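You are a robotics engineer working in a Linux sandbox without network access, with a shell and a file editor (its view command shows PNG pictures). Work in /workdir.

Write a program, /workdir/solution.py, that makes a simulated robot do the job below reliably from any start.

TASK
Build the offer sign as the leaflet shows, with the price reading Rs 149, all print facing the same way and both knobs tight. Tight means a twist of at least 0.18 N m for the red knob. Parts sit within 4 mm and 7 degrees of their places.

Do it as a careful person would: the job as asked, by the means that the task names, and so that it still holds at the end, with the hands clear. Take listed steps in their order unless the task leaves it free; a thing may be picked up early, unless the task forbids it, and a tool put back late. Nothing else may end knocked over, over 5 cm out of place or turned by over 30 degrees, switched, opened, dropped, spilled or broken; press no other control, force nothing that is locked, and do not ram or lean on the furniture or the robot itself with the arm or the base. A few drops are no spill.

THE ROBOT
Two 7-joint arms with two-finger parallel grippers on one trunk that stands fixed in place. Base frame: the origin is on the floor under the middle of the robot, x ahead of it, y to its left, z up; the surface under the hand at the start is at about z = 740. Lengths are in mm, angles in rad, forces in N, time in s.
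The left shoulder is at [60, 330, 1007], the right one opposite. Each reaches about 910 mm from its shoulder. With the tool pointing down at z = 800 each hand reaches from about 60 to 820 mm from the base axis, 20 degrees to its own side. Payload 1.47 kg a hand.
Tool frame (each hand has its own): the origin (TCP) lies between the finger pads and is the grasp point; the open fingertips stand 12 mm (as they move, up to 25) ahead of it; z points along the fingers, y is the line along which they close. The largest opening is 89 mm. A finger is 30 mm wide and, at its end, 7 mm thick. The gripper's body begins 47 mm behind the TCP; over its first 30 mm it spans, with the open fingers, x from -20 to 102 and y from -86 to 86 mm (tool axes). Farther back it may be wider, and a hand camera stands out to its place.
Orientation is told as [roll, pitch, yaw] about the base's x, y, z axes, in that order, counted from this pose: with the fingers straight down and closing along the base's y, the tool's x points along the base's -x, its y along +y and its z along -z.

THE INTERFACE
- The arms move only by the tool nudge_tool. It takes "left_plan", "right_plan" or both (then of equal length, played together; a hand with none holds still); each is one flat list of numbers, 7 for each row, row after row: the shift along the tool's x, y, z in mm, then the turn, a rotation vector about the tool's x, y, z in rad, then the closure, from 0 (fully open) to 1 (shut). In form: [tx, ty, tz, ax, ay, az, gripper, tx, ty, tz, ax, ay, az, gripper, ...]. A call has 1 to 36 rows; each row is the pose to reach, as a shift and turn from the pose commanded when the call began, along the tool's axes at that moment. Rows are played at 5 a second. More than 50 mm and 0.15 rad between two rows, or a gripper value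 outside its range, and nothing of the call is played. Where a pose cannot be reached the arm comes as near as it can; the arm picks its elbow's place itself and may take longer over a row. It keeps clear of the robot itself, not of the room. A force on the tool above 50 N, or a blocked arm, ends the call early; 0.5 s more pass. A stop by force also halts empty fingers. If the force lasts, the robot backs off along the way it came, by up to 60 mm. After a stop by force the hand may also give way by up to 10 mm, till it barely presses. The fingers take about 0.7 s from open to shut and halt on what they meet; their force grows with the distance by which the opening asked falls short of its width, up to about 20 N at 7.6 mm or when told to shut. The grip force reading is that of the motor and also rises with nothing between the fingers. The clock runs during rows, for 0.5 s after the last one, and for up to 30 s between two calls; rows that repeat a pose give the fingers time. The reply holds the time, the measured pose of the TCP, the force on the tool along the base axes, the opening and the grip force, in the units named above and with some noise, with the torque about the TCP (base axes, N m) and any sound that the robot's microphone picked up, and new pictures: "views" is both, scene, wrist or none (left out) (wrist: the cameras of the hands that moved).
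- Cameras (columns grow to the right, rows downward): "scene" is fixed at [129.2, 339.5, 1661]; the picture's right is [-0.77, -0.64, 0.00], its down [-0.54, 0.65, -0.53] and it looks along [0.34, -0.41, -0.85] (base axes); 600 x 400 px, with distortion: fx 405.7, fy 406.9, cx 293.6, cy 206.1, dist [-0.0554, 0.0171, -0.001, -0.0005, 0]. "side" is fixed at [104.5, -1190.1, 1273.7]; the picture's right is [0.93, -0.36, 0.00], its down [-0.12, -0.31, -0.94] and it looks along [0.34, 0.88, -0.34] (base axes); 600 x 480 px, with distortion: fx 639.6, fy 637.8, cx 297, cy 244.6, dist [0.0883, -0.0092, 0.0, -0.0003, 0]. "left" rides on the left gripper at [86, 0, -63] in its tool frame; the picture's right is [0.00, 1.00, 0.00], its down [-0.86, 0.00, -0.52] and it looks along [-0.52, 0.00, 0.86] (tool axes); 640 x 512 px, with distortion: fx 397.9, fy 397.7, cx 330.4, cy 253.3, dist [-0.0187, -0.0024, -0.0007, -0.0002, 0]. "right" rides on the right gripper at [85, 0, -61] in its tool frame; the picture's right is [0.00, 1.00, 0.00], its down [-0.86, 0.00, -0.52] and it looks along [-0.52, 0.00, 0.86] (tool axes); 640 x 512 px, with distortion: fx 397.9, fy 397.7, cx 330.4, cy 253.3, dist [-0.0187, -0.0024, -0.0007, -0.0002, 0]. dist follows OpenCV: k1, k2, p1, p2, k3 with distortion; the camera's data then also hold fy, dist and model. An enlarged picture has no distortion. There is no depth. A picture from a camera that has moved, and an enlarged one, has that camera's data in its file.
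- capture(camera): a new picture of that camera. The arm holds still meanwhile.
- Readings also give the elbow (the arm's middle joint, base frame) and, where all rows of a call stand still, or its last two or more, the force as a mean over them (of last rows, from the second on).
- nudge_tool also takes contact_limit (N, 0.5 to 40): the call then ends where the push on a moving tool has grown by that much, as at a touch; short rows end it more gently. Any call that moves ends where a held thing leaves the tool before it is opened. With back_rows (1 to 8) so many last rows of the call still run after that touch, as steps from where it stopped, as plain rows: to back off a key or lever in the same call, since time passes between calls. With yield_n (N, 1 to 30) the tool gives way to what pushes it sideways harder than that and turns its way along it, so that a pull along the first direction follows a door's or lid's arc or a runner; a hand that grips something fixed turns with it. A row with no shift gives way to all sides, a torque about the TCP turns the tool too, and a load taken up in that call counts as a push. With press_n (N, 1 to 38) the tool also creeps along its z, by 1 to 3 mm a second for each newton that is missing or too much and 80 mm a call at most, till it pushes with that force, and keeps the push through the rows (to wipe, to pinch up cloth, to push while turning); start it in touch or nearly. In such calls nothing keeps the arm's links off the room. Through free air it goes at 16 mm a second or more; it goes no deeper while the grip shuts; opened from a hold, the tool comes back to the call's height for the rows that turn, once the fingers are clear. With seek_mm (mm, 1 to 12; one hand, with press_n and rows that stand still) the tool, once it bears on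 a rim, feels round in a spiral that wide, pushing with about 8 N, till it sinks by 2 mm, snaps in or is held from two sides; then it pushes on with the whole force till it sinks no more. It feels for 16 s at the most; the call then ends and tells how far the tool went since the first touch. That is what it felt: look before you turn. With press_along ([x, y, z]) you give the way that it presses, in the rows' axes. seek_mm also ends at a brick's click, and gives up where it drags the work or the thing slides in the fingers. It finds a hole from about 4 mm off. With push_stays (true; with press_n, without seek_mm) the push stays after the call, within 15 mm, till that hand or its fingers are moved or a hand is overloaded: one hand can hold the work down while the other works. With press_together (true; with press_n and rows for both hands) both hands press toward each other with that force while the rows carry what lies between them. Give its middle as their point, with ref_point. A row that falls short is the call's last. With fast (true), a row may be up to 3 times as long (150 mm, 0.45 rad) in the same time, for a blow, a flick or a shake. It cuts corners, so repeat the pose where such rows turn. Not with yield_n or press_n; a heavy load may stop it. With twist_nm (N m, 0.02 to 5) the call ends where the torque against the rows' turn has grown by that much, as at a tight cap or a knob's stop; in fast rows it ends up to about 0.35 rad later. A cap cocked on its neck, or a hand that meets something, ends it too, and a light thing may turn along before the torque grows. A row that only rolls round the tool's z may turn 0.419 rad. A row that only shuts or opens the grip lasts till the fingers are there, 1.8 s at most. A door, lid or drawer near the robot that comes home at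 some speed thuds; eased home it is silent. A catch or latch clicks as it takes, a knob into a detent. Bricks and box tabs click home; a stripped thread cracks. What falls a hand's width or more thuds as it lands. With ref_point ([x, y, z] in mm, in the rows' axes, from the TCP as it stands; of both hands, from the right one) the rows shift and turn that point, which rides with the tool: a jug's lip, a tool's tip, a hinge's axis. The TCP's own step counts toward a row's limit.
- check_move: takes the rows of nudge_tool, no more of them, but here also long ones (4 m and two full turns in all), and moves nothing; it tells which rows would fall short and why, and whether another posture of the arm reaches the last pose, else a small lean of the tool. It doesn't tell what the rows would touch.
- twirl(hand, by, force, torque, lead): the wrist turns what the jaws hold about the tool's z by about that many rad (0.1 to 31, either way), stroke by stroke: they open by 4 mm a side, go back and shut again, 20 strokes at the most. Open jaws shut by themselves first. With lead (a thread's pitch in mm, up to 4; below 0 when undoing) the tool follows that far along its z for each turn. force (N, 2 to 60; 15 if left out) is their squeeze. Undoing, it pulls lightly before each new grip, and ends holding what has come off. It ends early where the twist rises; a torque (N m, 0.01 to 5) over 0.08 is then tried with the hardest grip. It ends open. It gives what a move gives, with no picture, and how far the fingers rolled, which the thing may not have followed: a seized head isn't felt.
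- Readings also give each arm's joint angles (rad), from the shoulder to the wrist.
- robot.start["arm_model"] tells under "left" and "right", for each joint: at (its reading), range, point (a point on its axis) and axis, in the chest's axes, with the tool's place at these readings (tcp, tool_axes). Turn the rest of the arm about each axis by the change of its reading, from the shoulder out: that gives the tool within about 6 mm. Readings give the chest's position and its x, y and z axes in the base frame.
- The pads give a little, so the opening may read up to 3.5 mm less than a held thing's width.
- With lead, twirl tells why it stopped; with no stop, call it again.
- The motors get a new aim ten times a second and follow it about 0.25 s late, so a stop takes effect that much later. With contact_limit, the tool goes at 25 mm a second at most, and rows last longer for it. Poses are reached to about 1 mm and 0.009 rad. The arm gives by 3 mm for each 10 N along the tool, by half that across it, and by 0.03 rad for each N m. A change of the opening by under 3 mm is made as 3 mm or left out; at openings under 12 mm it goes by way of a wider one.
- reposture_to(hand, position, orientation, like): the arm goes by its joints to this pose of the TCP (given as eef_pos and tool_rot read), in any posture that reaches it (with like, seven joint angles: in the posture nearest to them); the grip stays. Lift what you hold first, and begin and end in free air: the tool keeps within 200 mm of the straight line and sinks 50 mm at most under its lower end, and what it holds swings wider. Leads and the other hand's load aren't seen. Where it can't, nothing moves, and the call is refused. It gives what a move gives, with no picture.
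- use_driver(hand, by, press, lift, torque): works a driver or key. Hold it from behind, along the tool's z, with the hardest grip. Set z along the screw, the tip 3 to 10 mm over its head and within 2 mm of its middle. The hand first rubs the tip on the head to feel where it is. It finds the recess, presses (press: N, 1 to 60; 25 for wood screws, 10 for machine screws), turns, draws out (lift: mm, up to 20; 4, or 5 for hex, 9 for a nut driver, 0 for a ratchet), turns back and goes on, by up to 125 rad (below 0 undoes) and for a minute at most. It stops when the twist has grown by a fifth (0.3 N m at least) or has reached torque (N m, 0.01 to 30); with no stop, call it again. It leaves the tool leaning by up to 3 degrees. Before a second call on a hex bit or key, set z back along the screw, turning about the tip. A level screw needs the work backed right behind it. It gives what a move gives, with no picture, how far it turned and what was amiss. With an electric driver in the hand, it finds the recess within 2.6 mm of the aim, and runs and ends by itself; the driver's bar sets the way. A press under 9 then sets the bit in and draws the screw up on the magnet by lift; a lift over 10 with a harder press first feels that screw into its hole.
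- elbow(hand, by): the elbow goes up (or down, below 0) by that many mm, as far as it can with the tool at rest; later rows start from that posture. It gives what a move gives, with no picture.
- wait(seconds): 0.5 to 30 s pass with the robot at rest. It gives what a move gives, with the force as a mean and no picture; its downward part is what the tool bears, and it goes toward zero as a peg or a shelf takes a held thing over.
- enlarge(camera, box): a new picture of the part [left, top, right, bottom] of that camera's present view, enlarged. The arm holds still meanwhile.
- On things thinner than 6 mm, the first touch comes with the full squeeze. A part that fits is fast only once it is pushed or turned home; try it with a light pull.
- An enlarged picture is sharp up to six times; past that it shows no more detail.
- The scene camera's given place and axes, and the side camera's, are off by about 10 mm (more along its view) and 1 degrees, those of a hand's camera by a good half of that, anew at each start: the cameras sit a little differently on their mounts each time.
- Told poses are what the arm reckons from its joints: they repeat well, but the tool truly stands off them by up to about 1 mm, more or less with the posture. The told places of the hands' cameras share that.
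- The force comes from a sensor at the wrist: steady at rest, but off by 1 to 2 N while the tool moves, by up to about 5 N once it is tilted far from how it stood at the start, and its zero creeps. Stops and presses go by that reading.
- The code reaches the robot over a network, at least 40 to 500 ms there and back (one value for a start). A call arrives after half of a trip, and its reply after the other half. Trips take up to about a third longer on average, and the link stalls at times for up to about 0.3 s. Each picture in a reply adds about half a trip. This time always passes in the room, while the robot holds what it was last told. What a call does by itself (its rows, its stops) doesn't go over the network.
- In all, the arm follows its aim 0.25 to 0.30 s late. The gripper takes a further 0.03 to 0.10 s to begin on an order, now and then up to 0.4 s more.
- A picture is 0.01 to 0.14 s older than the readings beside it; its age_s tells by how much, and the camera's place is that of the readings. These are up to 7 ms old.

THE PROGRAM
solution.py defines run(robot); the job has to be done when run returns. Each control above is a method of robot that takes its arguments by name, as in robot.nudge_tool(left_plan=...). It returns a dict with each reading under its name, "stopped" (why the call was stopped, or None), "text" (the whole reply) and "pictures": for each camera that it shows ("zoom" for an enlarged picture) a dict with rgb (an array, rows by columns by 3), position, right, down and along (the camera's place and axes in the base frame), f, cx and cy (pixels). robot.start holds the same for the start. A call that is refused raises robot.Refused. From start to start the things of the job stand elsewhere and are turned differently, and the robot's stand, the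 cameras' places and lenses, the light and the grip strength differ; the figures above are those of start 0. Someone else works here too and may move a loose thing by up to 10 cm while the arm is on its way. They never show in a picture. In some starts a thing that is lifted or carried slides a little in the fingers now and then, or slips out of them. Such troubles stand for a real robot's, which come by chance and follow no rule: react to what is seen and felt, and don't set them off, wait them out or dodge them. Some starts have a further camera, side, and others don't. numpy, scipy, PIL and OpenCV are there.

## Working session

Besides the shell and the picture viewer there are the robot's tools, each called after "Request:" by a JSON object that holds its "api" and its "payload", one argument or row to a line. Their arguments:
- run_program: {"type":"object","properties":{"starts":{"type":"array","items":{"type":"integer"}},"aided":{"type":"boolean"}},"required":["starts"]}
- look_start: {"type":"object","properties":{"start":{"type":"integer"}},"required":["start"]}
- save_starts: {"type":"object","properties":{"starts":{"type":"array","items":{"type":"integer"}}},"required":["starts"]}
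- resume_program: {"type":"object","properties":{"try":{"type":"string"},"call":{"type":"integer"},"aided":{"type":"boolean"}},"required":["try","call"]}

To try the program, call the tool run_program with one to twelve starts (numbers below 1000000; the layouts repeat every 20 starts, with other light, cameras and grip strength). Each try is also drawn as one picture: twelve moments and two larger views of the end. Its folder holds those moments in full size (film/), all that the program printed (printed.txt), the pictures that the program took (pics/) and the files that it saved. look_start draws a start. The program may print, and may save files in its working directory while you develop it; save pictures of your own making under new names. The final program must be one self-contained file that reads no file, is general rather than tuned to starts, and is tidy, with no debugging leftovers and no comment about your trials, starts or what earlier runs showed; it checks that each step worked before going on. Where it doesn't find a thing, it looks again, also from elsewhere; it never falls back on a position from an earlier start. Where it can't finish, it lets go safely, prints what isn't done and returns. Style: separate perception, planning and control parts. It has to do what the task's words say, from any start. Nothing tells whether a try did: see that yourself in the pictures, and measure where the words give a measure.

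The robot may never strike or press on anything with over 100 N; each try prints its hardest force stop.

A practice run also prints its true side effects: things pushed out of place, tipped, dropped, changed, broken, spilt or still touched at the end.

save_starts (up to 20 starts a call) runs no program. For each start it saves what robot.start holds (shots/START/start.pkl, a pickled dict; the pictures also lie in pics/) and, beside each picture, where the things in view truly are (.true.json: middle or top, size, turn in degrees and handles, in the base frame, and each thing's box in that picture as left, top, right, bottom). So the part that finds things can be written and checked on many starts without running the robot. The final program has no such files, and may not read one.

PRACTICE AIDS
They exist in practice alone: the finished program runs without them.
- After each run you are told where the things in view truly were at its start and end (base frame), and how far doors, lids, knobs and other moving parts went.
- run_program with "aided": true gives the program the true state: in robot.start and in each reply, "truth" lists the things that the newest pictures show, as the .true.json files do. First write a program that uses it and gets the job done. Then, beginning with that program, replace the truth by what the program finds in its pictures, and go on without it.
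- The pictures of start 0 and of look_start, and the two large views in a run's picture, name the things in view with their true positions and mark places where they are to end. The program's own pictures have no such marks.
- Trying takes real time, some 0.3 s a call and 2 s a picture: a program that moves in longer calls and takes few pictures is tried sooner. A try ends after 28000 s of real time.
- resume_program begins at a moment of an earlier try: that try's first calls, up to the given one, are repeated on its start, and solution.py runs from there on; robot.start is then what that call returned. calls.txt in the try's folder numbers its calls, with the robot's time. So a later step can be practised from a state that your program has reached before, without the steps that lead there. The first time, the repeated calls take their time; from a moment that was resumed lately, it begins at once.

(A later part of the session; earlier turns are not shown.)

Request:
{"api": "run_program", "payload": {
  "starts": [200,201,202,203,204,205,206,207,208,209,210,212]
}}

```text
start 200: the program ran to its end; ended at 871 s after 388 calls; force stops 0; side effects: none; picture: runs/049_start200/film.png
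truly, at the start (base frame, mm): sign foot middle [439.0, -47.0, 757.0], turned -147.0 degrees; sign post middle [369.0, 179.0, 824.0], turned -88.0 degrees; sign post middle [439.0, 182.0, 824.0], turned -88.0 degrees; red price rail middle [536.0, 315.0, 761.0], turned -170.0 degrees; rupee price block middle [426.0, -318.0, 781.0], turned -89.0 degrees; one price block middle [499.0, -242.0, 781.0], turned -89.0 degrees; four price block middle [502.0, -386.0, 781.0], turned -89.0 degrees; nine price block middle [424.0, -243.0, 781.0], turned -89.0 degrees; black top rail middle [436.0, 252.0, 768.0], turned 2.0 degrees; offer poster middle [573.0, -313.0, 781.0], turned -89.0 degrees; red knob middle [368.0, -276.0, 754.0], turned 91.0 degrees; red knob middle [369.0, -356.0, 754.0], turned 91.0 degrees; five price block middle [501.0, -314.0, 781.0], turned -89.0 degrees; seven price block middle [427.0, -390.0, 781.0], turned -89.0 degrees; price block tray middle [466.0, -314.0, 752.0], turned -89.0 degrees; sign frame tray middle [435.0, 257.0, 754.0], turned -88.0 degrees
truly, at the end (base frame, mm): sign foot middle [439.0, -47.0, 757.0], turned -147.0 degrees; sign post middle [369.0, 179.0, 824.0], turned -88.0 degrees; sign post middle [438.0, 190.0, 824.0], turned -88.0 degrees; red price rail middle [480.0, 475.0, 748.0], turned 173.0 degrees; rupee price block middle [426.0, -318.0, 781.0], turned -89.0 degrees; one price block middle [499.0, -242.0, 781.0], turned -89.0 degrees; four price block middle [502.0, -386.0, 781.0], turned -89.0 degrees; nine price block middle [424.0, -243.0, 781.0], turned -89.0 degrees; black top rail middle [655.0, 124.0, 753.0], turned 60.0 degrees; offer poster middle [573.0, -313.0, 781.0], turned -89.0 degrees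; red knob middle [368.0, -276.0, 754.0], turned 91.0 degrees; red knob middle [369.0, -356.0, 754.0], turned 91.0 degrees; sign frame tray middle [436.0, 257.0, 754.0], turned -88.0 degrees; seven price block middle [427.0, -390.0, 781.0], turned -89.0 degrees; five price block middle [501.0, -314.0, 781.0], turned -89.0 degrees; price block tray middle [466.0, -314.0, 752.0], turned -89.0 degrees
405s pick !! the top rail has moved
492s pick !! the fingers didn't close on the top rail
top rail ok 2 tries 89s ['top rail@[669.6, 156.3, 750.3] y38 l114']
top rail ok 5 tries 364s ['top rail@[647.2, 152.1, 752.8] y61 l90']
price rail ok 1 tries 30s ['price rail@[514.8, 468.9, 747.4] y22 l0']
price rail ok 1 tries 36s ['price rail@[471.0, 490.1, 747.7] y172 l0']
sim 870s cpu 126s calls 388

start 201: the program ran to its end; ended at 878 s after 427 calls; force stops 0; side effects: sign rail on the floor; sign rail was dropped, not set down; sign top was dropped, not set down; picture: runs/049_start201/film.png
truly, at the start (base frame, mm): sign foot middle [686.0, -22.0, 757.0], turned -130.0 degrees; sign post middle [567.0, 193.0, 824.0], turned -91.0 degrees; sign post middle [637.0, 193.0, 824.0], turned -91.0 degrees; red price rail middle [659.0, 341.0, 763.0], turned 13.0 degrees; rupee price block middle [628.0, -305.0, 781.0], turned -91.0 degrees; one price block middle [704.0, -231.0, 781.0], turned -91.0 degrees; four price block middle [702.0, -375.0, 781.0], turned -91.0 degrees; nine price block middle [629.0, -230.0, 781.0], turned -91.0 degrees; black top rail middle [637.0, 263.0, 768.0], turned -1.0 degrees; offer poster middle [775.0, -304.0, 781.0], turned -91.0 degrees; red knob middle [572.0, -261.0, 754.0], turned 89.0 degrees; red knob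 middle [570.0, -341.0, 754.0], turned 89.0 degrees; sign frame tray middle [637.0, 268.0, 754.0], turned -91.0 degrees; seven price block middle [627.0, -377.0, 781.0], turned -91.0 degrees; five price block middle [703.0, -303.0, 781.0], turned -91.0 degrees; price block tray middle [668.0, -303.0, 752.0], turned -91.0 degrees
truly, at the end (base frame, mm): sign foot middle [546.0, -11.0, 757.0], turned -90.0 degrees; sign post middle [567.0, 193.0, 824.0], turned -91.0 degrees; sign post middle [637.0, 193.0, 824.0], turned -91.0 degrees; red price rail middle [648.0, 731.0, 8.0], turned 147.0 degrees; rupee price block middle [628.0, -305.0, 781.0], turned -91.0 degrees; one price block middle [704.0, -231.0, 781.0], turned -91.0 degrees; four price block middle [702.0, -375.0, 781.0], turned -91.0 degrees; nine price block middle [629.0, -230.0, 781.0], turned -91.0 degrees; black top rail middle [619.0, 475.0, 753.0], turned 180.0 degrees; offer poster middle [775.0, -304.0, 781.0], turned -91.0 degrees; red knob middle [572.0, -261.0, 754.0], turned 89.0 degrees; red knob middle [570.0, -341.0, 754.0], turned 89.0 degrees; seven price block middle [627.0, -377.0, 781.0], turned -91.0 degrees
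348s pick !! the fingers met something at the top rail
371s pick !! the top rail has moved
top rail ok 4 tries 117s ['top rail@[622.3, 508.8, 749.8] y15 l117']
top rail ok 3 tries 130s ['top rail@[681.9, 492.7, 753.2] y2 l179']
price rail ok 1 tries 30s ['price rail@[645.4, 416.5, 769.4] y138 l4']
price rail FAIL the price rail isn't to be found
sim 878s cpu 129s calls 427

start 202: the program ran to its end; ended at 1274 s after 638 calls; force stops 0; side effects: none; picture: runs/049_start202/film.png
truly, at the start (base frame, mm): sign foot middle [587.0, 49.0, 757.0], turned -87.0 degrees; sign post middle [500.0, 297.0, 824.0], turned -93.0 degrees; sign post middle [570.0, 294.0, 824.0], turned -93.0 degrees; red price rail middle [462.0, 291.0, 759.0], turned -94.0 degrees; rupee price block middle [502.0, -212.0, 781.0], turned -93.0 degrees; one price block middle [581.0, -141.0, 781.0], turned -93.0 degrees; four price block middle [596.0, -313.0, 779.0], turned 177.0 degrees; nine price block middle [506.0, -137.0, 781.0], turned -93.0 degrees; black top rail middle [689.0, 245.0, 764.0], turned -88.0 degrees; offer poster middle [651.0, -217.0, 781.0], turned -93.0 degrees; red knob middle [448.0, -166.0, 754.0], turned 87.0 degrees; red knob middle [443.0, -246.0, 754.0], turned 87.0 degrees; seven price block middle [498.0, -284.0, 781.0], turned -93.0 degrees; five price block middle [577.0, -213.0, 781.0], turned -93.0 degrees; price block tray middle [542.0, -211.0, 752.0], turned -93.0 degrees; red dishcloth middle [917.0, -302.0, 760.0], its own corners [[874.0, -236.0, 741.0], [854.0, -366.0, 760.0], [894.0, -353.0, 774.0], [1011.0, -279.0, 741.0]], 28% lying open
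truly, at the end (base frame, mm): sign foot middle [549.0, 53.0, 757.0], turned -62.0 degrees; sign post middle [477.0, 320.0, 824.0], turned -95.0 degrees; sign post middle [539.0, 323.0, 824.0], turned -95.0 degrees; red price rail middle [690.0, 581.0, 748.0], turned -162.0 degrees; rupee price block middle [502.0, -212.0, 781.0], turned -93.0 degrees; one price block middle [581.0, -141.0, 781.0], turned -93.0 degrees; four price block middle [596.0, -313.0, 779.0], turned 177.0 degrees; nine price block middle [506.0, -137.0, 781.0], turned -93.0 degrees; black top rail middle [585.0, -471.0, 753.0], turned 0.0 degrees; offer poster middle [651.0, -217.0, 781.0], turned -93.0 degrees; red knob middle [448.0, -166.0, 754.0], turned 87.0 degrees; red knob middle [443.0, -246.0, 754.0], turned 87.0 degrees; sign frame tray middle [553.0, 390.0, 754.0], turned -95.0 degrees; yellow t-shirt middle [898.0, 460.0, 772.0], its own corners (two of the hem, then the upper outer ends) [[819.0, 455.0, 741.0], [891.0, 463.0, 741.0], [947.0, 361.0, 741.0], [843.0, 537.0, 741.0]], the middle of its top edge [982.0, 437.0, 745.0], 20% lying open; seven price block middle [498.0, -284.0, 781.0], turned -93.0 degrees
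183s pick !! the top rail has moved
787s pick !! the fingers didn't close on the price rail
896s pick !! the fingers didn't close on the price rail
1007s pick !! the fingers didn't close on the price rail
1098s pick !! the fingers didn't close on the price rail
1204s pick !! the fingers didn't close on the price rail
top rail ok 1 tries 20s ['top rail@[597.4, 101.3, 754.0] y117 l0']
top rail ok 4 tries 229s ['top rail@[666.1, 38.9, 753.9] y129 l89']
price rail ok 1 tries 33s ['price rail@[651.0, 557.7, 749.0] y176 l0']
price rail ok 11 tries 557s ['price rail@[689.6, 630.4, 749.8] y99 l176']
sim 1274s cpu 207s calls 638

start 203: the program ran to its end; ended at 606 s after 272 calls; force stops 0; side effects: sign top was dropped, not set down; sign rail was dropped, not set down; picture: runs/049_start203/film.png
truly, at the start (base frame, mm): sign foot middle [552.0, -61.0, 757.0], turned -13.0 degrees; sign post middle [414.0, 249.0, 824.0], turned -110.0 degrees; sign post middle [480.0, 225.0, 824.0], turned -110.0 degrees; red price rail middle [528.0, 356.0, 763.0], turned -20.0 degrees; rupee price block middle [475.0, -268.0, 781.0], turned -90.0 degrees; one price block middle [550.0, -193.0, 781.0], turned -90.0 degrees; four price block middle [550.0, -337.0, 781.0], turned -90.0 degrees; nine price block middle [475.0, -193.0, 781.0], turned -90.0 degrees; black top rail middle [482.0, 273.0, 768.0], turned 164.0 degrees; offer poster middle [622.0, -265.0, 781.0], turned -90.0 degrees; red knob middle [418.0, -225.0, 754.0], turned 90.0 degrees; red knob middle [418.0, -305.0, 754.0], turned 90.0 degrees; five price block middle [550.0, -265.0, 781.0], turned -90.0 degrees; seven price block middle [475.0, -340.0, 781.0], turned -90.0 degrees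; sign frame tray middle [506.0, 295.0, 754.0], turned -110.0 degrees; price block tray middle [515.0, -265.0, 752.0], turned -90.0 degrees
truly, at the end (base frame, mm): sign foot middle [502.0, -47.0, 757.0], turned -13.0 degrees; sign post middle [414.0, 252.0, 824.0], turned -111.0 degrees; sign post middle [480.0, 227.0, 824.0], turned -111.0 degrees; red price rail middle [725.0, 229.0, 748.0], turned 80.0 degrees; rupee price block middle [475.0, -268.0, 781.0], turned -90.0 degrees; one price block middle [550.0, -193.0, 781.0], turned -90.0 degrees; four price block middle [550.0, -337.0, 781.0], turned -90.0 degrees; nine price block middle [475.0, -193.0, 781.0], turned -90.0 degrees; black top rail middle [515.0, 90.0, 753.0], turned -13.0 degrees; offer poster middle [622.0, -265.0, 781.0], turned -90.0 degrees; red knob middle [418.0, -225.0, 754.0], turned 90.0 degrees; red knob middle [418.0, -305.0, 754.0], turned 90.0 degrees; sign leaflet middle [880.0, 45.0, 873.0], turned -98.0 degrees; sign frame tray middle [506.0, 297.0, 754.0], turned -111.0 degrees; yellow t-shirt middle [848.0, 410.0, 772.0], its own corners (two of the hem, then the upper outer ends) [[769.0, 405.0, 741.0], [841.0, 413.0, 741.0], [897.0, 311.0, 741.0], [793.0, 487.0, 741.0]], the middle of its top edge [932.0, 387.0, 745.0], 20% lying open; seven price block middle [475.0, -340.0, 781.0], turned -90.0 degrees
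270s set_down !! the right arm stopped: stopped in row 14 (right hand): the held thing left the tool; the commanded pose is now the measured one
top rail ok 2 tries 105s ['top rail@[604.3, 48.9, 749.7] y4 l115']
top rail ok 1 tries 22s ['top rail@[545.1, 7.5, 752.7] y166 l0']
price rail ok 1 tries 49s ['price rail@[696.5, 221.8, 747.4] y72 l0']
price rail ok 1 tries 44s ['price rail@[688.8, 255.8, 748.3] y79 l1']
sim 606s cpu 92s calls 272

start 204: the program ran to its end; ended at 981 s after 471 calls; force stops 0; side effects: sign rail on the floor; sign top on the floor; picture: runs/049_start204/film.png
truly, at the start (base frame, mm): sign foot middle [610.0, -8.0, 757.0], turned 174.0 degrees; sign post middle [508.0, 265.0, 824.0], turned -91.0 degrees; sign post middle [578.0, 264.0, 824.0], turned -91.0 degrees; red price rail middle [543.0, 396.0, 763.0], turned 176.0 degrees; rupee price block middle [517.0, -221.0, 781.0], turned -86.0 degrees; one price block middle [587.0, -142.0, 781.0], turned -86.0 degrees; four price block middle [596.0, -286.0, 781.0], turned -86.0 degrees; nine price block middle [512.0, -147.0, 781.0], turned -86.0 degrees; black top rail middle [553.0, 469.0, 753.0], turned -5.0 degrees; offer poster middle [664.0, -209.0, 781.0], turned -86.0 degrees; red knob middle [458.0, -182.0, 754.0], turned 94.0 degrees; red knob middle [463.0, -262.0, 754.0], turned 94.0 degrees; seven price block middle [522.0, -293.0, 781.0], turned -86.0 degrees; five price block middle [592.0, -214.0, 781.0], turned -86.0 degrees; price block tray middle [557.0, -216.0, 752.0], turned -86.0 degrees; sign frame tray middle [579.0, 338.0, 754.0], turned -91.0 degrees
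truly, at the end (base frame, mm): sign foot middle [543.0, 3.0, 757.0], turned 175.0 degrees; sign post middle [508.0, 265.0, 824.0], turned -91.0 degrees; sign post middle [578.0, 263.0, 824.0], turned -91.0 degrees; red price rail middle [774.0, 1935.0, 8.0], turned 176.0 degrees; rupee price block middle [517.0, -221.0, 781.0], turned -86.0 degrees; one price block middle [587.0, -142.0, 781.0], turned -86.0 degrees; four price block middle [596.0, -286.0, 781.0], turned -86.0 degrees; nine price block middle [512.0, -147.0, 781.0], turned -86.0 degrees; black top rail middle [799.0, 751.0, 13.0], turned 136.0 degrees; offer poster middle [664.0, -209.0, 781.0], turned -86.0 degrees; red knob middle [458.0, -182.0, 754.0], turned 94.0 degrees; red knob middle [463.0, -262.0, 754.0], turned 94.0 degrees; seven price block middle [522.0, -293.0, 781.0], turned -86.0 degrees; sign frame tray middle [579.0, 338.0, 754.0], turned -91.0 degrees
top rail FAIL the top rail isn't to be found
top rail FAIL the top rail isn't to be found
price rail FAIL the price rail isn't to be found
price rail FAIL the price rail isn't to be found
sim 981s cpu 102s calls 471

start 205: the program ran to its end; ended at 634 s after 275 calls; force stops 0; side effects: none; picture: runs/049_start205/film.png
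truly, at the start (base frame, mm): sign foot middle [416.0, -34.0, 757.0], turned 86.0 degrees; sign post middle [363.0, 196.0, 824.0], turned -103.0 degrees; sign post middle [431.0, 181.0, 824.0], turned -103.0 degrees; red price rail middle [508.0, 295.0, 763.0], turned 168.0 degrees; rupee price block middle [451.0, -309.0, 781.0], turned -96.0 degrees; one price block middle [534.0, -243.0, 781.0], turned -96.0 degrees; four price block middle [495.0, -484.0, 750.0], turned 158.0 degrees; nine price block middle [459.0, -235.0, 781.0], turned -96.0 degrees; black top rail middle [447.0, 249.0, 768.0], turned -13.0 degrees; offer poster middle [599.0, -323.0, 781.0], turned -96.0 degrees; red knob middle [399.0, -260.0, 754.0], turned 84.0 degrees; red knob middle [390.0, -339.0, 754.0], turned 84.0 degrees; seven price block middle [443.0, -381.0, 781.0], turned -96.0 degrees; five price block middle [526.0, -315.0, 781.0], turned -96.0 degrees; sign frame tray middle [448.0, 254.0, 754.0], turned -103.0 degrees; price block tray middle [491.0, -311.0, 752.0], turned -96.0 degrees
truly, at the end (base frame, mm): sign foot middle [416.0, -34.0, 757.0], turned 86.0 degrees; sign post middle [328.0, 224.0, 824.0], turned -109.0 degrees; sign post middle [399.0, 192.0, 824.0], turned -108.0 degrees; red price rail middle [621.0, 91.0, 748.0], turned 40.0 degrees; rupee price block middle [451.0, -309.0, 781.0], turned -96.0 degrees; one price block middle [534.0, -243.0, 781.0], turned -96.0 degrees; four price block middle [495.0, -484.0, 750.0], turned 158.0 degrees; nine price block middle [459.0, -235.0, 781.0], turned -96.0 degrees; black top rail middle [514.0, 441.0, 753.0], turned 0.0 degrees; offer poster middle [599.0, -323.0, 781.0], turned -96.0 degrees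; red knob middle [399.0, -260.0, 754.0], turned 84.0 degrees; red knob middle [390.0, -339.0, 754.0], turned 84.0 degrees; sign frame tray middle [423.0, 264.0, 754.0], turned -108.0 degrees; yellow t-shirt middle [798.0, 360.0, 772.0], its own corners (two of the hem, then the upper outer ends) [[719.0, 355.0, 741.0], [791.0, 363.0, 741.0], [847.0, 261.0, 741.0], [743.0, 437.0, 741.0]], the middle of its top edge [882.0, 337.0, 745.0], 20% lying open; seven price block middle [443.0, -381.0, 781.0], turned -96.0 degrees; sign leaflet middle [889.0, -54.0, 873.0], turned -83.0 degrees
top rail ok 1 tries 35s ['top rail@[495.5, 459.3, 753.8] y171 l0']
top rail ok 2 tries 98s ['top rail@[523.7, 376.7, 751.7] y-2 l115']
price rail ok 2 tries 82s ['price rail@[556.9, 14.9, 754.7] y62 l89']
price rail ok 1 tries 53s ['price rail@[674.9, 61.9, 748.9] y76 l0']
sim 634s cpu 96s calls 275

start 206: the program ran to its end; ended at 739 s after 366 calls; force stops 0; side effects: none; picture: runs/049_start206/film.png
truly, at the start (base frame, mm): sign foot middle [674.0, -15.0, 757.0], turned 175.0 degrees; sign post middle [605.0, 220.0, 824.0], turned -92.0 degrees; sign post middle [675.0, 217.0, 824.0], turned -92.0 degrees; red price rail middle [660.0, 383.0, 762.0], turned -171.0 degrees; rupee price block middle [614.0, -256.0, 781.0], turned -96.0 degrees; one price block middle [696.0, -188.0, 781.0], turned -96.0 degrees; four price block middle [746.0, -425.0, 750.0], turned 141.0 degrees; nine price block middle [622.0, -181.0, 781.0], turned -96.0 degrees; black top rail middle [523.0, 189.0, 758.0], turned 104.0 degrees; offer poster middle [761.0, -267.0, 781.0], turned -96.0 degrees; red knob middle [562.0, -207.0, 754.0], turned 84.0 degrees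; red knob middle [554.0, -287.0, 754.0], turned 84.0 degrees; seven price block middle [607.0, -327.0, 781.0], turned -96.0 degrees; sign frame tray middle [678.0, 292.0, 754.0], turned -92.0 degrees; five price block middle [689.0, -260.0, 781.0], turned -96.0 degrees; price block tray middle [654.0, -257.0, 752.0], turned -96.0 degrees
truly, at the end (base frame, mm): sign foot middle [607.0, -12.0, 757.0], turned 180.0 degrees; sign post middle [637.0, 216.0, 824.0], turned -90.0 degrees; sign post middle [707.0, 216.0, 824.0], turned -90.0 degrees; red price rail middle [620.0, -506.0, 748.0], turned -20.0 degrees; rupee price block middle [614.0, -257.0, 781.0], turned -96.0 degrees; one price block middle [696.0, -188.0, 781.0], turned -96.0 degrees; four price block middle [746.0, -425.0, 750.0], turned 141.0 degrees; nine price block middle [622.0, -181.0, 781.0], turned -96.0 degrees; black top rail middle [621.0, 510.0, 753.0], turned 27.0 degrees; offer poster middle [761.0, -267.0, 781.0], turned -96.0 degrees; red knob middle [543.0, -232.0, 754.0], turned 66.0 degrees; red knob middle [554.0, -287.0, 754.0], turned 84.0 degrees; seven price block middle [607.0, -327.0, 781.0], turned -96.0 degrees; five price block middle [689.0, -260.0, 781.0], turned -96.0 degrees; price block tray middle [654.0, -257.0, 752.0], turned -96.0 degrees
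478s set_down !! the left arm stopped: stopped in row 17 (left hand): the arm was blocked (forearm on something outside); the commanded pose is now the measured one
top rail ok 1 tries 23s ['top rail@[646.0, 462.7, 752.0] y4 l0']
top rail ok 1 tries 22s ['top rail@[687.7, 533.2, 753.0] y167 l0']
price rail ok 4 tries 154s ['price rail@[623.7, 186.4, 766.2] y58 l90']
price rail ok 2 tries 82s ['price rail@[561.1, -156.2, 761.4] y101 l87']
sim 739s cpu 111s calls 366

start 207: the program ran to its end; ended at 1451 s after 635 calls; force stops 0; side effects: none; picture: runs/049_start207/film.png
truly, at the start (base frame, mm): sign foot middle [593.0, -29.0, 757.0], turned -13.0 degrees; sign post middle [478.0, 223.0, 824.0], turned -94.0 degrees; sign post middle [548.0, 219.0, 824.0], turned -94.0 degrees; red price rail middle [550.0, 414.0, 754.0], turned 176.0 degrees; rupee price block middle [536.0, -265.0, 781.0], turned -100.0 degrees; one price block middle [623.0, -204.0, 781.0], turned -100.0 degrees; four price block middle [598.0, -346.0, 781.0], turned -100.0 degrees; nine price block middle [549.0, -191.0, 781.0], turned -100.0 degrees; black top rail middle [553.0, 288.0, 768.0], turned -4.0 degrees; offer poster middle [682.0, -288.0, 781.0], turned -100.0 degrees; red knob middle [488.0, -213.0, 754.0], turned 80.0 degrees; red knob middle [474.0, -292.0, 754.0], turned 80.0 degrees; sign frame tray middle [553.0, 293.0, 754.0], turned -94.0 degrees; seven price block middle [524.0, -336.0, 781.0], turned -100.0 degrees
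truly, at the end (base frame, mm): sign foot middle [538.0, 1.0, 757.0], turned -2.0 degrees; sign post middle [483.0, 243.0, 824.0], turned -90.0 degrees; sign post middle [553.0, 242.0, 824.0], turned -90.0 degrees; red price rail middle [584.0, 124.0, 748.0], turned 2.0 degrees; rupee price block middle [536.0, -265.0, 781.0], turned -100.0 degrees; one price block middle [623.0, -204.0, 781.0], turned -100.0 degrees; four price block middle [598.0, -346.0, 781.0], turned -100.0 degrees; nine price block middle [549.0, -191.0, 781.0], turned -100.0 degrees; black top rail middle [655.0, 510.0, 753.0], turned 0.0 degrees; offer poster middle [682.0, -288.0, 781.0], turned -100.0 degrees; red knob middle [488.0, -213.0, 754.0], turned 80.0 degrees; red knob middle [474.0, -292.0, 754.0], turned 80.0 degrees; sign frame tray middle [553.0, 318.0, 754.0], turned -90.0 degrees; seven price block middle [524.0, -336.0, 781.0], turned -100.0 degrees; five price block middle [611.0, -275.0, 781.0], turned -100.0 degrees; price block tray middle [576.0, -269.0, 752.0], turned -100.0 degrees
252s pick !! there is no clear way for the left hand
279s take_anyhow !! the top rail can't be grasped
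657s pick !! the fingers didn't close on the price rail
716s pick !! the fingers didn't close on the price rail
804s pick !! the fingers didn't close on the price rail
856s pick !! the price rail doesn't come free
885s pick !! the price rail doesn't come free
906s pick !! the fingers met something at the price rail
922s pick !! the fingers met something at the price rail
936s pick !! the fingers met something at the price rail
951s pick !! the fingers met something at the price rail
1086s pick !! there is no clear way for the left hand
top rail ok 5 tries 202s ['top rail@[524.8, 157.1, 750.3] y169 l114']
top rail ok 1 tries 27s ['top rail@[663.0, 511.7, 752.7] y1 l0']
price rail ok 10 tries 373s ['price rail@[604.5, 152.5, 747.8] y174 l0']
price rail ok 7 tries 417s ['price rail@[559.5, 73.8, 753.0] y172 l93']
sim 1450s cpu 203s calls 635

start 208: the program ran to its end; ended at 2070 s after 812 calls; force stops 1, the hardest at 50 N; side effects: none; picture: runs/049_start208/film.png
truly, at the start (base frame, mm): sign foot middle [533.0, 43.0, 757.0], turned -17.0 degrees; sign post middle [445.0, 270.0, 824.0], turned -90.0 degrees; sign post middle [515.0, 270.0, 824.0], turned -90.0 degrees; red price rail middle [451.0, 425.0, 763.0], turned -155.0 degrees; rupee price block middle [477.0, -211.0, 781.0], turned -87.0 degrees; one price block middle [549.0, -133.0, 781.0], turned -87.0 degrees; four price block middle [612.0, -335.0, 773.0], turned -18.0 degrees; nine price block middle [474.0, -137.0, 781.0], turned -87.0 degrees; black top rail middle [515.0, 340.0, 768.0], turned 0.0 degrees; offer poster middle [624.0, -202.0, 781.0], turned -87.0 degrees; red knob middle [418.0, -171.0, 754.0], turned 93.0 degrees; red knob middle [422.0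, -251.0, 754.0], turned 93.0 degrees; seven price block middle [480.0, -283.0, 781.0], turned -87.0 degrees; five price block middle [552.0, -205.0, 781.0], turned -87.0 degrees; price block tray middle [517.0, -207.0, 752.0], turned -87.0 degrees; sign frame tray middle [515.0, 345.0, 754.0], turned -90.0 degrees
truly, at the end (base frame, mm): sign foot middle [511.0, 57.0, 757.0], turned -24.0 degrees; sign post middle [421.0, 268.0, 824.0], turned -90.0 degrees; sign post middle [491.0, 268.0, 824.0], turned -90.0 degrees; red price rail middle [647.0, 380.0, 748.0], turned -90.0 degrees; rupee price block middle [477.0, -211.0, 781.0], turned -87.0 degrees; one price block middle [549.0, -133.0, 781.0], turned -87.0 degrees; four price block middle [612.0, -335.0, 773.0], turned -18.0 degrees; nine price block middle [474.0, -137.0, 781.0], turned -87.0 degrees; black top rail middle [690.0, 615.0, 753.0], turned 59.0 degrees; offer poster middle [624.0, -202.0, 781.0], turned -87.0 degrees; red knob middle [418.0, -171.0, 754.0], turned 93.0 degrees; red knob middle [422.0, -251.0, 754.0], turned 93.0 degrees; seven price block middle [480.0, -283.0, 781.0], turned -87.0 degrees; sign frame tray middle [499.0, 344.0, 754.0], turned -90.0 degrees
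557s take_anyhow !! the price rail can't be grasped
586s pick !! there is no clear way for the left hand
610s take_anyhow !! the price rail can't be grasped
647s take_anyhow !! the price rail can't be grasped
683s take_anyhow !! the price rail can't be grasped
739s pick !! the fingers didn't close on the price rail
798s take_anyhow !! the price rail can't be grasped
858s take_anyhow !! the price rail can't be grasped
918s take_anyhow !! the price rail can't be grasped
976s take_anyhow !! the price rail can't be grasped
1034s take_anyhow !! the price rail can't be grasped
1093s take_anyhow !! the price rail can't be grasped
1152s take_anyhow !! the price rail can't be grasped
1212s take_anyhow !! the price rail can't be grasped
1274s take_anyhow !! the price rail can't be grasped
1332s take_anyhow !! the price rail can't be grasped
1390s take_anyhow !! the price rail can't be grasped
1448s take_anyhow !! the price rail can't be grasped
1506s take_anyhow !! the price rail can't be grasped
1570s take_anyhow !! the price rail can't be grasped
1628s take_anyhow !! the price rail can't be grasped
1686s take_anyhow !! the price rail can't be grasped
1744s take_anyhow !! the price rail can't be grasped
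1804s take_anyhow !! the price rail can't be grasped
1860s take_anyhow !! the price rail can't be grasped
1917s take_anyhow !! the price rail can't be grasped
1982s take_anyhow !! the price rail can't be grasped
2060s pick !! the fingers didn't close on the price rail
top rail ok 1 tries 23s ['top rail@[566.8, 620.5, 753.3] y83 l0']
top rail ok 1 tries 23s ['top rail@[719.9, 595.4, 754.1] y58 l0']
price rail FAIL the price rail can't be grasped
price rail FAIL the fingers didn't close on the price rail
sim 2070s cpu 370s calls 812

start 209: the program ran to its end; ended at 669 s after 297 calls; force stops 0; side effects: sign rail was dropped, not set down; sign top was dropped, not set down; picture: runs/049_start209/film.png
truly, at the start (base frame, mm): sign foot middle [486.0, -98.0, 757.0], turned 155.0 degrees; sign post middle [462.0, 115.0, 824.0], turned -79.0 degrees; sign post middle [531.0, 129.0, 824.0], turned -79.0 degrees; red price rail middle [518.0, 257.0, 763.0], turned 7.0 degrees; rupee price block middle [470.0, -369.0, 781.0], turned -94.0 degrees; one price block middle [551.0, -300.0, 781.0], turned -94.0 degrees; four price block middle [539.0, -443.0, 781.0], turned -94.0 degrees; nine price block middle [476.0, -294.0, 781.0], turned -94.0 degrees; black top rail middle [517.0, 198.0, 768.0], turned 11.0 degrees; offer poster middle [617.0, -377.0, 781.0], turned -94.0 degrees; red knob middle [416.0, -321.0, 754.0], turned 86.0 degrees; red knob middle [410.0, -401.0, 754.0], turned 86.0 degrees; seven price block middle [464.0, -440.0, 781.0], turned -94.0 degrees; five price block middle [545.0, -371.0, 781.0], turned -94.0 degrees; price block tray middle [510.0, -369.0, 752.0], turned -94.0 degrees; sign frame tray middle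 [516.0, 203.0, 754.0], turned -79.0 degrees
truly, at the end (base frame, mm): sign foot middle [485.0, -72.0, 757.0], turned 171.0 degrees; sign post middle [462.0, 115.0, 824.0], turned -79.0 degrees; sign post middle [531.0, 129.0, 824.0], turned -79.0 degrees; red price rail middle [550.0, 441.0, 748.0], turned 0.0 degrees; rupee price block middle [470.0, -369.0, 781.0], turned -94.0 degrees; one price block middle [551.0, -300.0, 781.0], turned -94.0 degrees; four price block middle [539.0, -443.0, 781.0], turned -94.0 degrees; nine price block middle [476.0, -294.0, 781.0], turned -94.0 degrees; black top rail middle [621.0, -190.0, 753.0], turned -176.0 degrees; offer poster middle [617.0, -377.0, 781.0], turned -94.0 degrees; red knob middle [416.0, -321.0, 754.0], turned 86.0 degrees; red knob middle [410.0, -401.0, 754.0], turned 86.0 degrees; seven price block middle [464.0, -440.0, 781.0], turned -94.0 degrees; sign frame tray middle [516.0, 203.0, 754.0], turned -79.0 degrees; five price block middle [545.0, -371.0, 781.0], turned -94.0 degrees; price block tray middle [510.0, -369.0, 752.0], turned -94.0 degrees
top rail ok 1 tries 25s ['top rail@[664.6, 29.3, 753.4] y3 l0']
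top rail ok 1 tries 37s ['top rail@[642.1, -3.6, 754.3] y163 l0']
price rail ok 2 tries 84s ['price rail@[574.2, 402.3, 753.7] y169 l90']
price rail ok 1 tries 31s ['price rail@[552.2, 439.8, 748.9] y6 l0']
sim 669s cpu 85s calls 297

start 210: the program ran to its end; ended at 453 s after 228 calls; force stops 0; side effects: none; picture: runs/049_start210/film.png
truly, at the start (base frame, mm): sign foot middle [509.0, -53.0, 757.0], turned 33.0 degrees; sign post middle [386.0, 163.0, 824.0], turned -90.0 degrees; sign post middle [456.0, 162.0, 824.0], turned -90.0 degrees; red price rail middle [443.0, 344.0, 761.0], turned -3.0 degrees; rupee price block middle [443.0, -311.0, 781.0], turned -91.0 degrees; one price block middle [520.0, -238.0, 781.0], turned -91.0 degrees; four price block middle [552.0, -473.0, 750.0], turned -163.0 degrees; nine price block middle [445.0, -236.0, 781.0], turned -91.0 degrees; black top rail middle [427.0, 258.0, 768.0], turned 179.0 degrees; offer poster middle [590.0, -312.0, 781.0], turned -91.0 degrees; red knob middle [387.0, -267.0, 754.0], turned 89.0 degrees; red knob middle [385.0, -347.0, 754.0], turned 89.0 degrees; seven price block middle [441.0, -383.0, 781.0], turned -91.0 degrees; five price block middle [518.0, -310.0, 781.0], turned -91.0 degrees; price block tray middle [483.0, -309.0, 752.0], turned -91.0 degrees; sign frame tray middle [457.0, 237.0, 754.0], turned -90.0 degrees
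truly, at the end (base frame, mm): sign foot middle [509.0, -53.0, 757.0], turned 33.0 degrees; sign post middle [386.0, 162.0, 824.0], turned -90.0 degrees; sign post middle [456.0, 162.0, 824.0], turned -90.0 degrees; red price rail middle [515.0, 475.0, 748.0], turned 0.0 degrees; rupee price block middle [443.0, -311.0, 781.0], turned -91.0 degrees; one price block middle [520.0, -238.0, 781.0], turned -91.0 degrees; four price block middle [552.0, -473.0, 750.0], turned -163.0 degrees; nine price block middle [445.0, -236.0, 781.0], turned -91.0 degrees; black top rail middle [655.0, -86.0, 753.0], turned -147.0 degrees; offer poster middle [590.0, -312.0, 781.0], turned -91.0 degrees; red knob middle [387.0, -267.0, 754.0], turned 89.0 degrees; red knob middle [385.0, -347.0, 754.0], turned 89.0 degrees; sign frame tray middle [457.0, 237.0, 754.0], turned -90.0 degrees; seven price block middle [441.0, -383.0, 781.0], turned -91.0 degrees; yellow t-shirt middle [798.0, 359.0, 772.0], its own corners (two of the hem, then the upper outer ends) [[719.0, 355.0, 741.0], [791.0, 363.0, 741.0], [847.0, 261.0, 741.0], [743.0, 436.0, 741.0]], the middle of its top edge [882.0, 336.0, 745.0], 20% lying open; five price block middle [518.0, -310.0, 781.0], turned -91.0 degrees
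top rail ok 1 tries 23s ['top rail@[678.9, 147.3, 753.4] y100 l0']
top rail ok 1 tries 21s ['top rail@[675.3, -41.5, 752.9] y73 l0']
price rail ok 1 tries 22s ['price rail@[563.7, 481.1, 748.7] y1 l0']
price rail ok 2 tries 68s ['price rail@[512.3, 485.1, 753.6] y176 l89']
sim 452s cpu 75s calls 228

start 212: the program ran to its end; ended at 661 s after 274 calls; force stops 0; side effects: sign top was dropped, not set down; sign rail was dropped, not set down; picture: runs/049_start212/film.png
truly, at the start (base frame, mm): sign foot middle [576.0, -115.0, 757.0], turned 166.0 degrees; sign post middle [504.0, 113.0, 824.0], turned -89.0 degrees; sign post middle [574.0, 114.0, 824.0], turned -89.0 degrees; red price rail middle [513.0, 283.0, 762.0], turned -14.0 degrees; rupee price block middle [546.0, -389.0, 781.0], turned -103.0 degrees; one price block middle [636.0, -333.0, 781.0], turned -103.0 degrees; four price block middle [604.0, -473.0, 781.0], turned -103.0 degrees; nine price block middle [563.0, -316.0, 781.0], turned -103.0 degrees; black top rail middle [654.0, 100.0, 764.0], turned -98.0 degrees; offer poster middle [690.0, -419.0, 781.0], turned -103.0 degrees; red knob middle [501.0, -335.0, 754.0], turned 77.0 degrees; red knob middle [483.0, -412.0, 754.0], turned 77.0 degrees; seven price block middle [530.0, -459.0, 781.0], turned -103.0 degrees; five price block middle [620.0, -403.0, 781.0], turned -103.0 degrees; price block tray middle [586.0, -395.0, 752.0], turned -103.0 degrees; sign frame tray middle [572.0, 189.0, 754.0], turned -89.0 degrees
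truly, at the end (base frame, mm): sign foot middle [500.0, -71.0, 757.0], turned 105.0 degrees; sign post middle [504.0, 113.0, 824.0], turned -89.0 degrees; sign post middle [574.0, 114.0, 824.0], turned -89.0 degrees; red price rail middle [515.0, 441.0, 748.0], turned 0.0 degrees; rupee price block middle [546.0, -389.0, 781.0], turned -103.0 degrees; one price block middle [636.0, -333.0, 781.0], turned -103.0 degrees; four price block middle [604.0, -473.0, 781.0], turned -103.0 degrees; nine price block middle [563.0, -316.0, 781.0], turned -103.0 degrees; black top rail middle [550.0, 370.0, 753.0], turned 0.0 degrees; offer poster middle [690.0, -419.0, 781.0], turned -103.0 degrees; red knob middle [501.0, -335.0, 754.0], turned 77.0 degrees; red knob middle [483.0, -412.0, 754.0], turned 77.0 degrees; sign frame tray middle [572.0, 189.0, 754.0], turned -89.0 degrees; seven price block middle [530.0, -459.0, 781.0], turned -103.0 degrees; five price block middle [620.0, -403.0, 781.0], turned -103.0 degrees; price block tray middle [586.0, -395.0, 752.0], turned -103.0 degrees
top rail ok 1 tries 30s ['top rail@[686.8, -43.5, 753.5] y45 l0']
top rail ok 2 tries 105s ['top rail@[657.8, -58.8, 750.3] y50 l118']
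price rail ok 1 tries 45s ['price rail@[660.5, 455.8, 747.7] y17 l0']
price rail ok 1 tries 27s ['price rail@[523.2, 456.8, 748.1] y0 l0']
sim 660s cpu 97s calls 274
```

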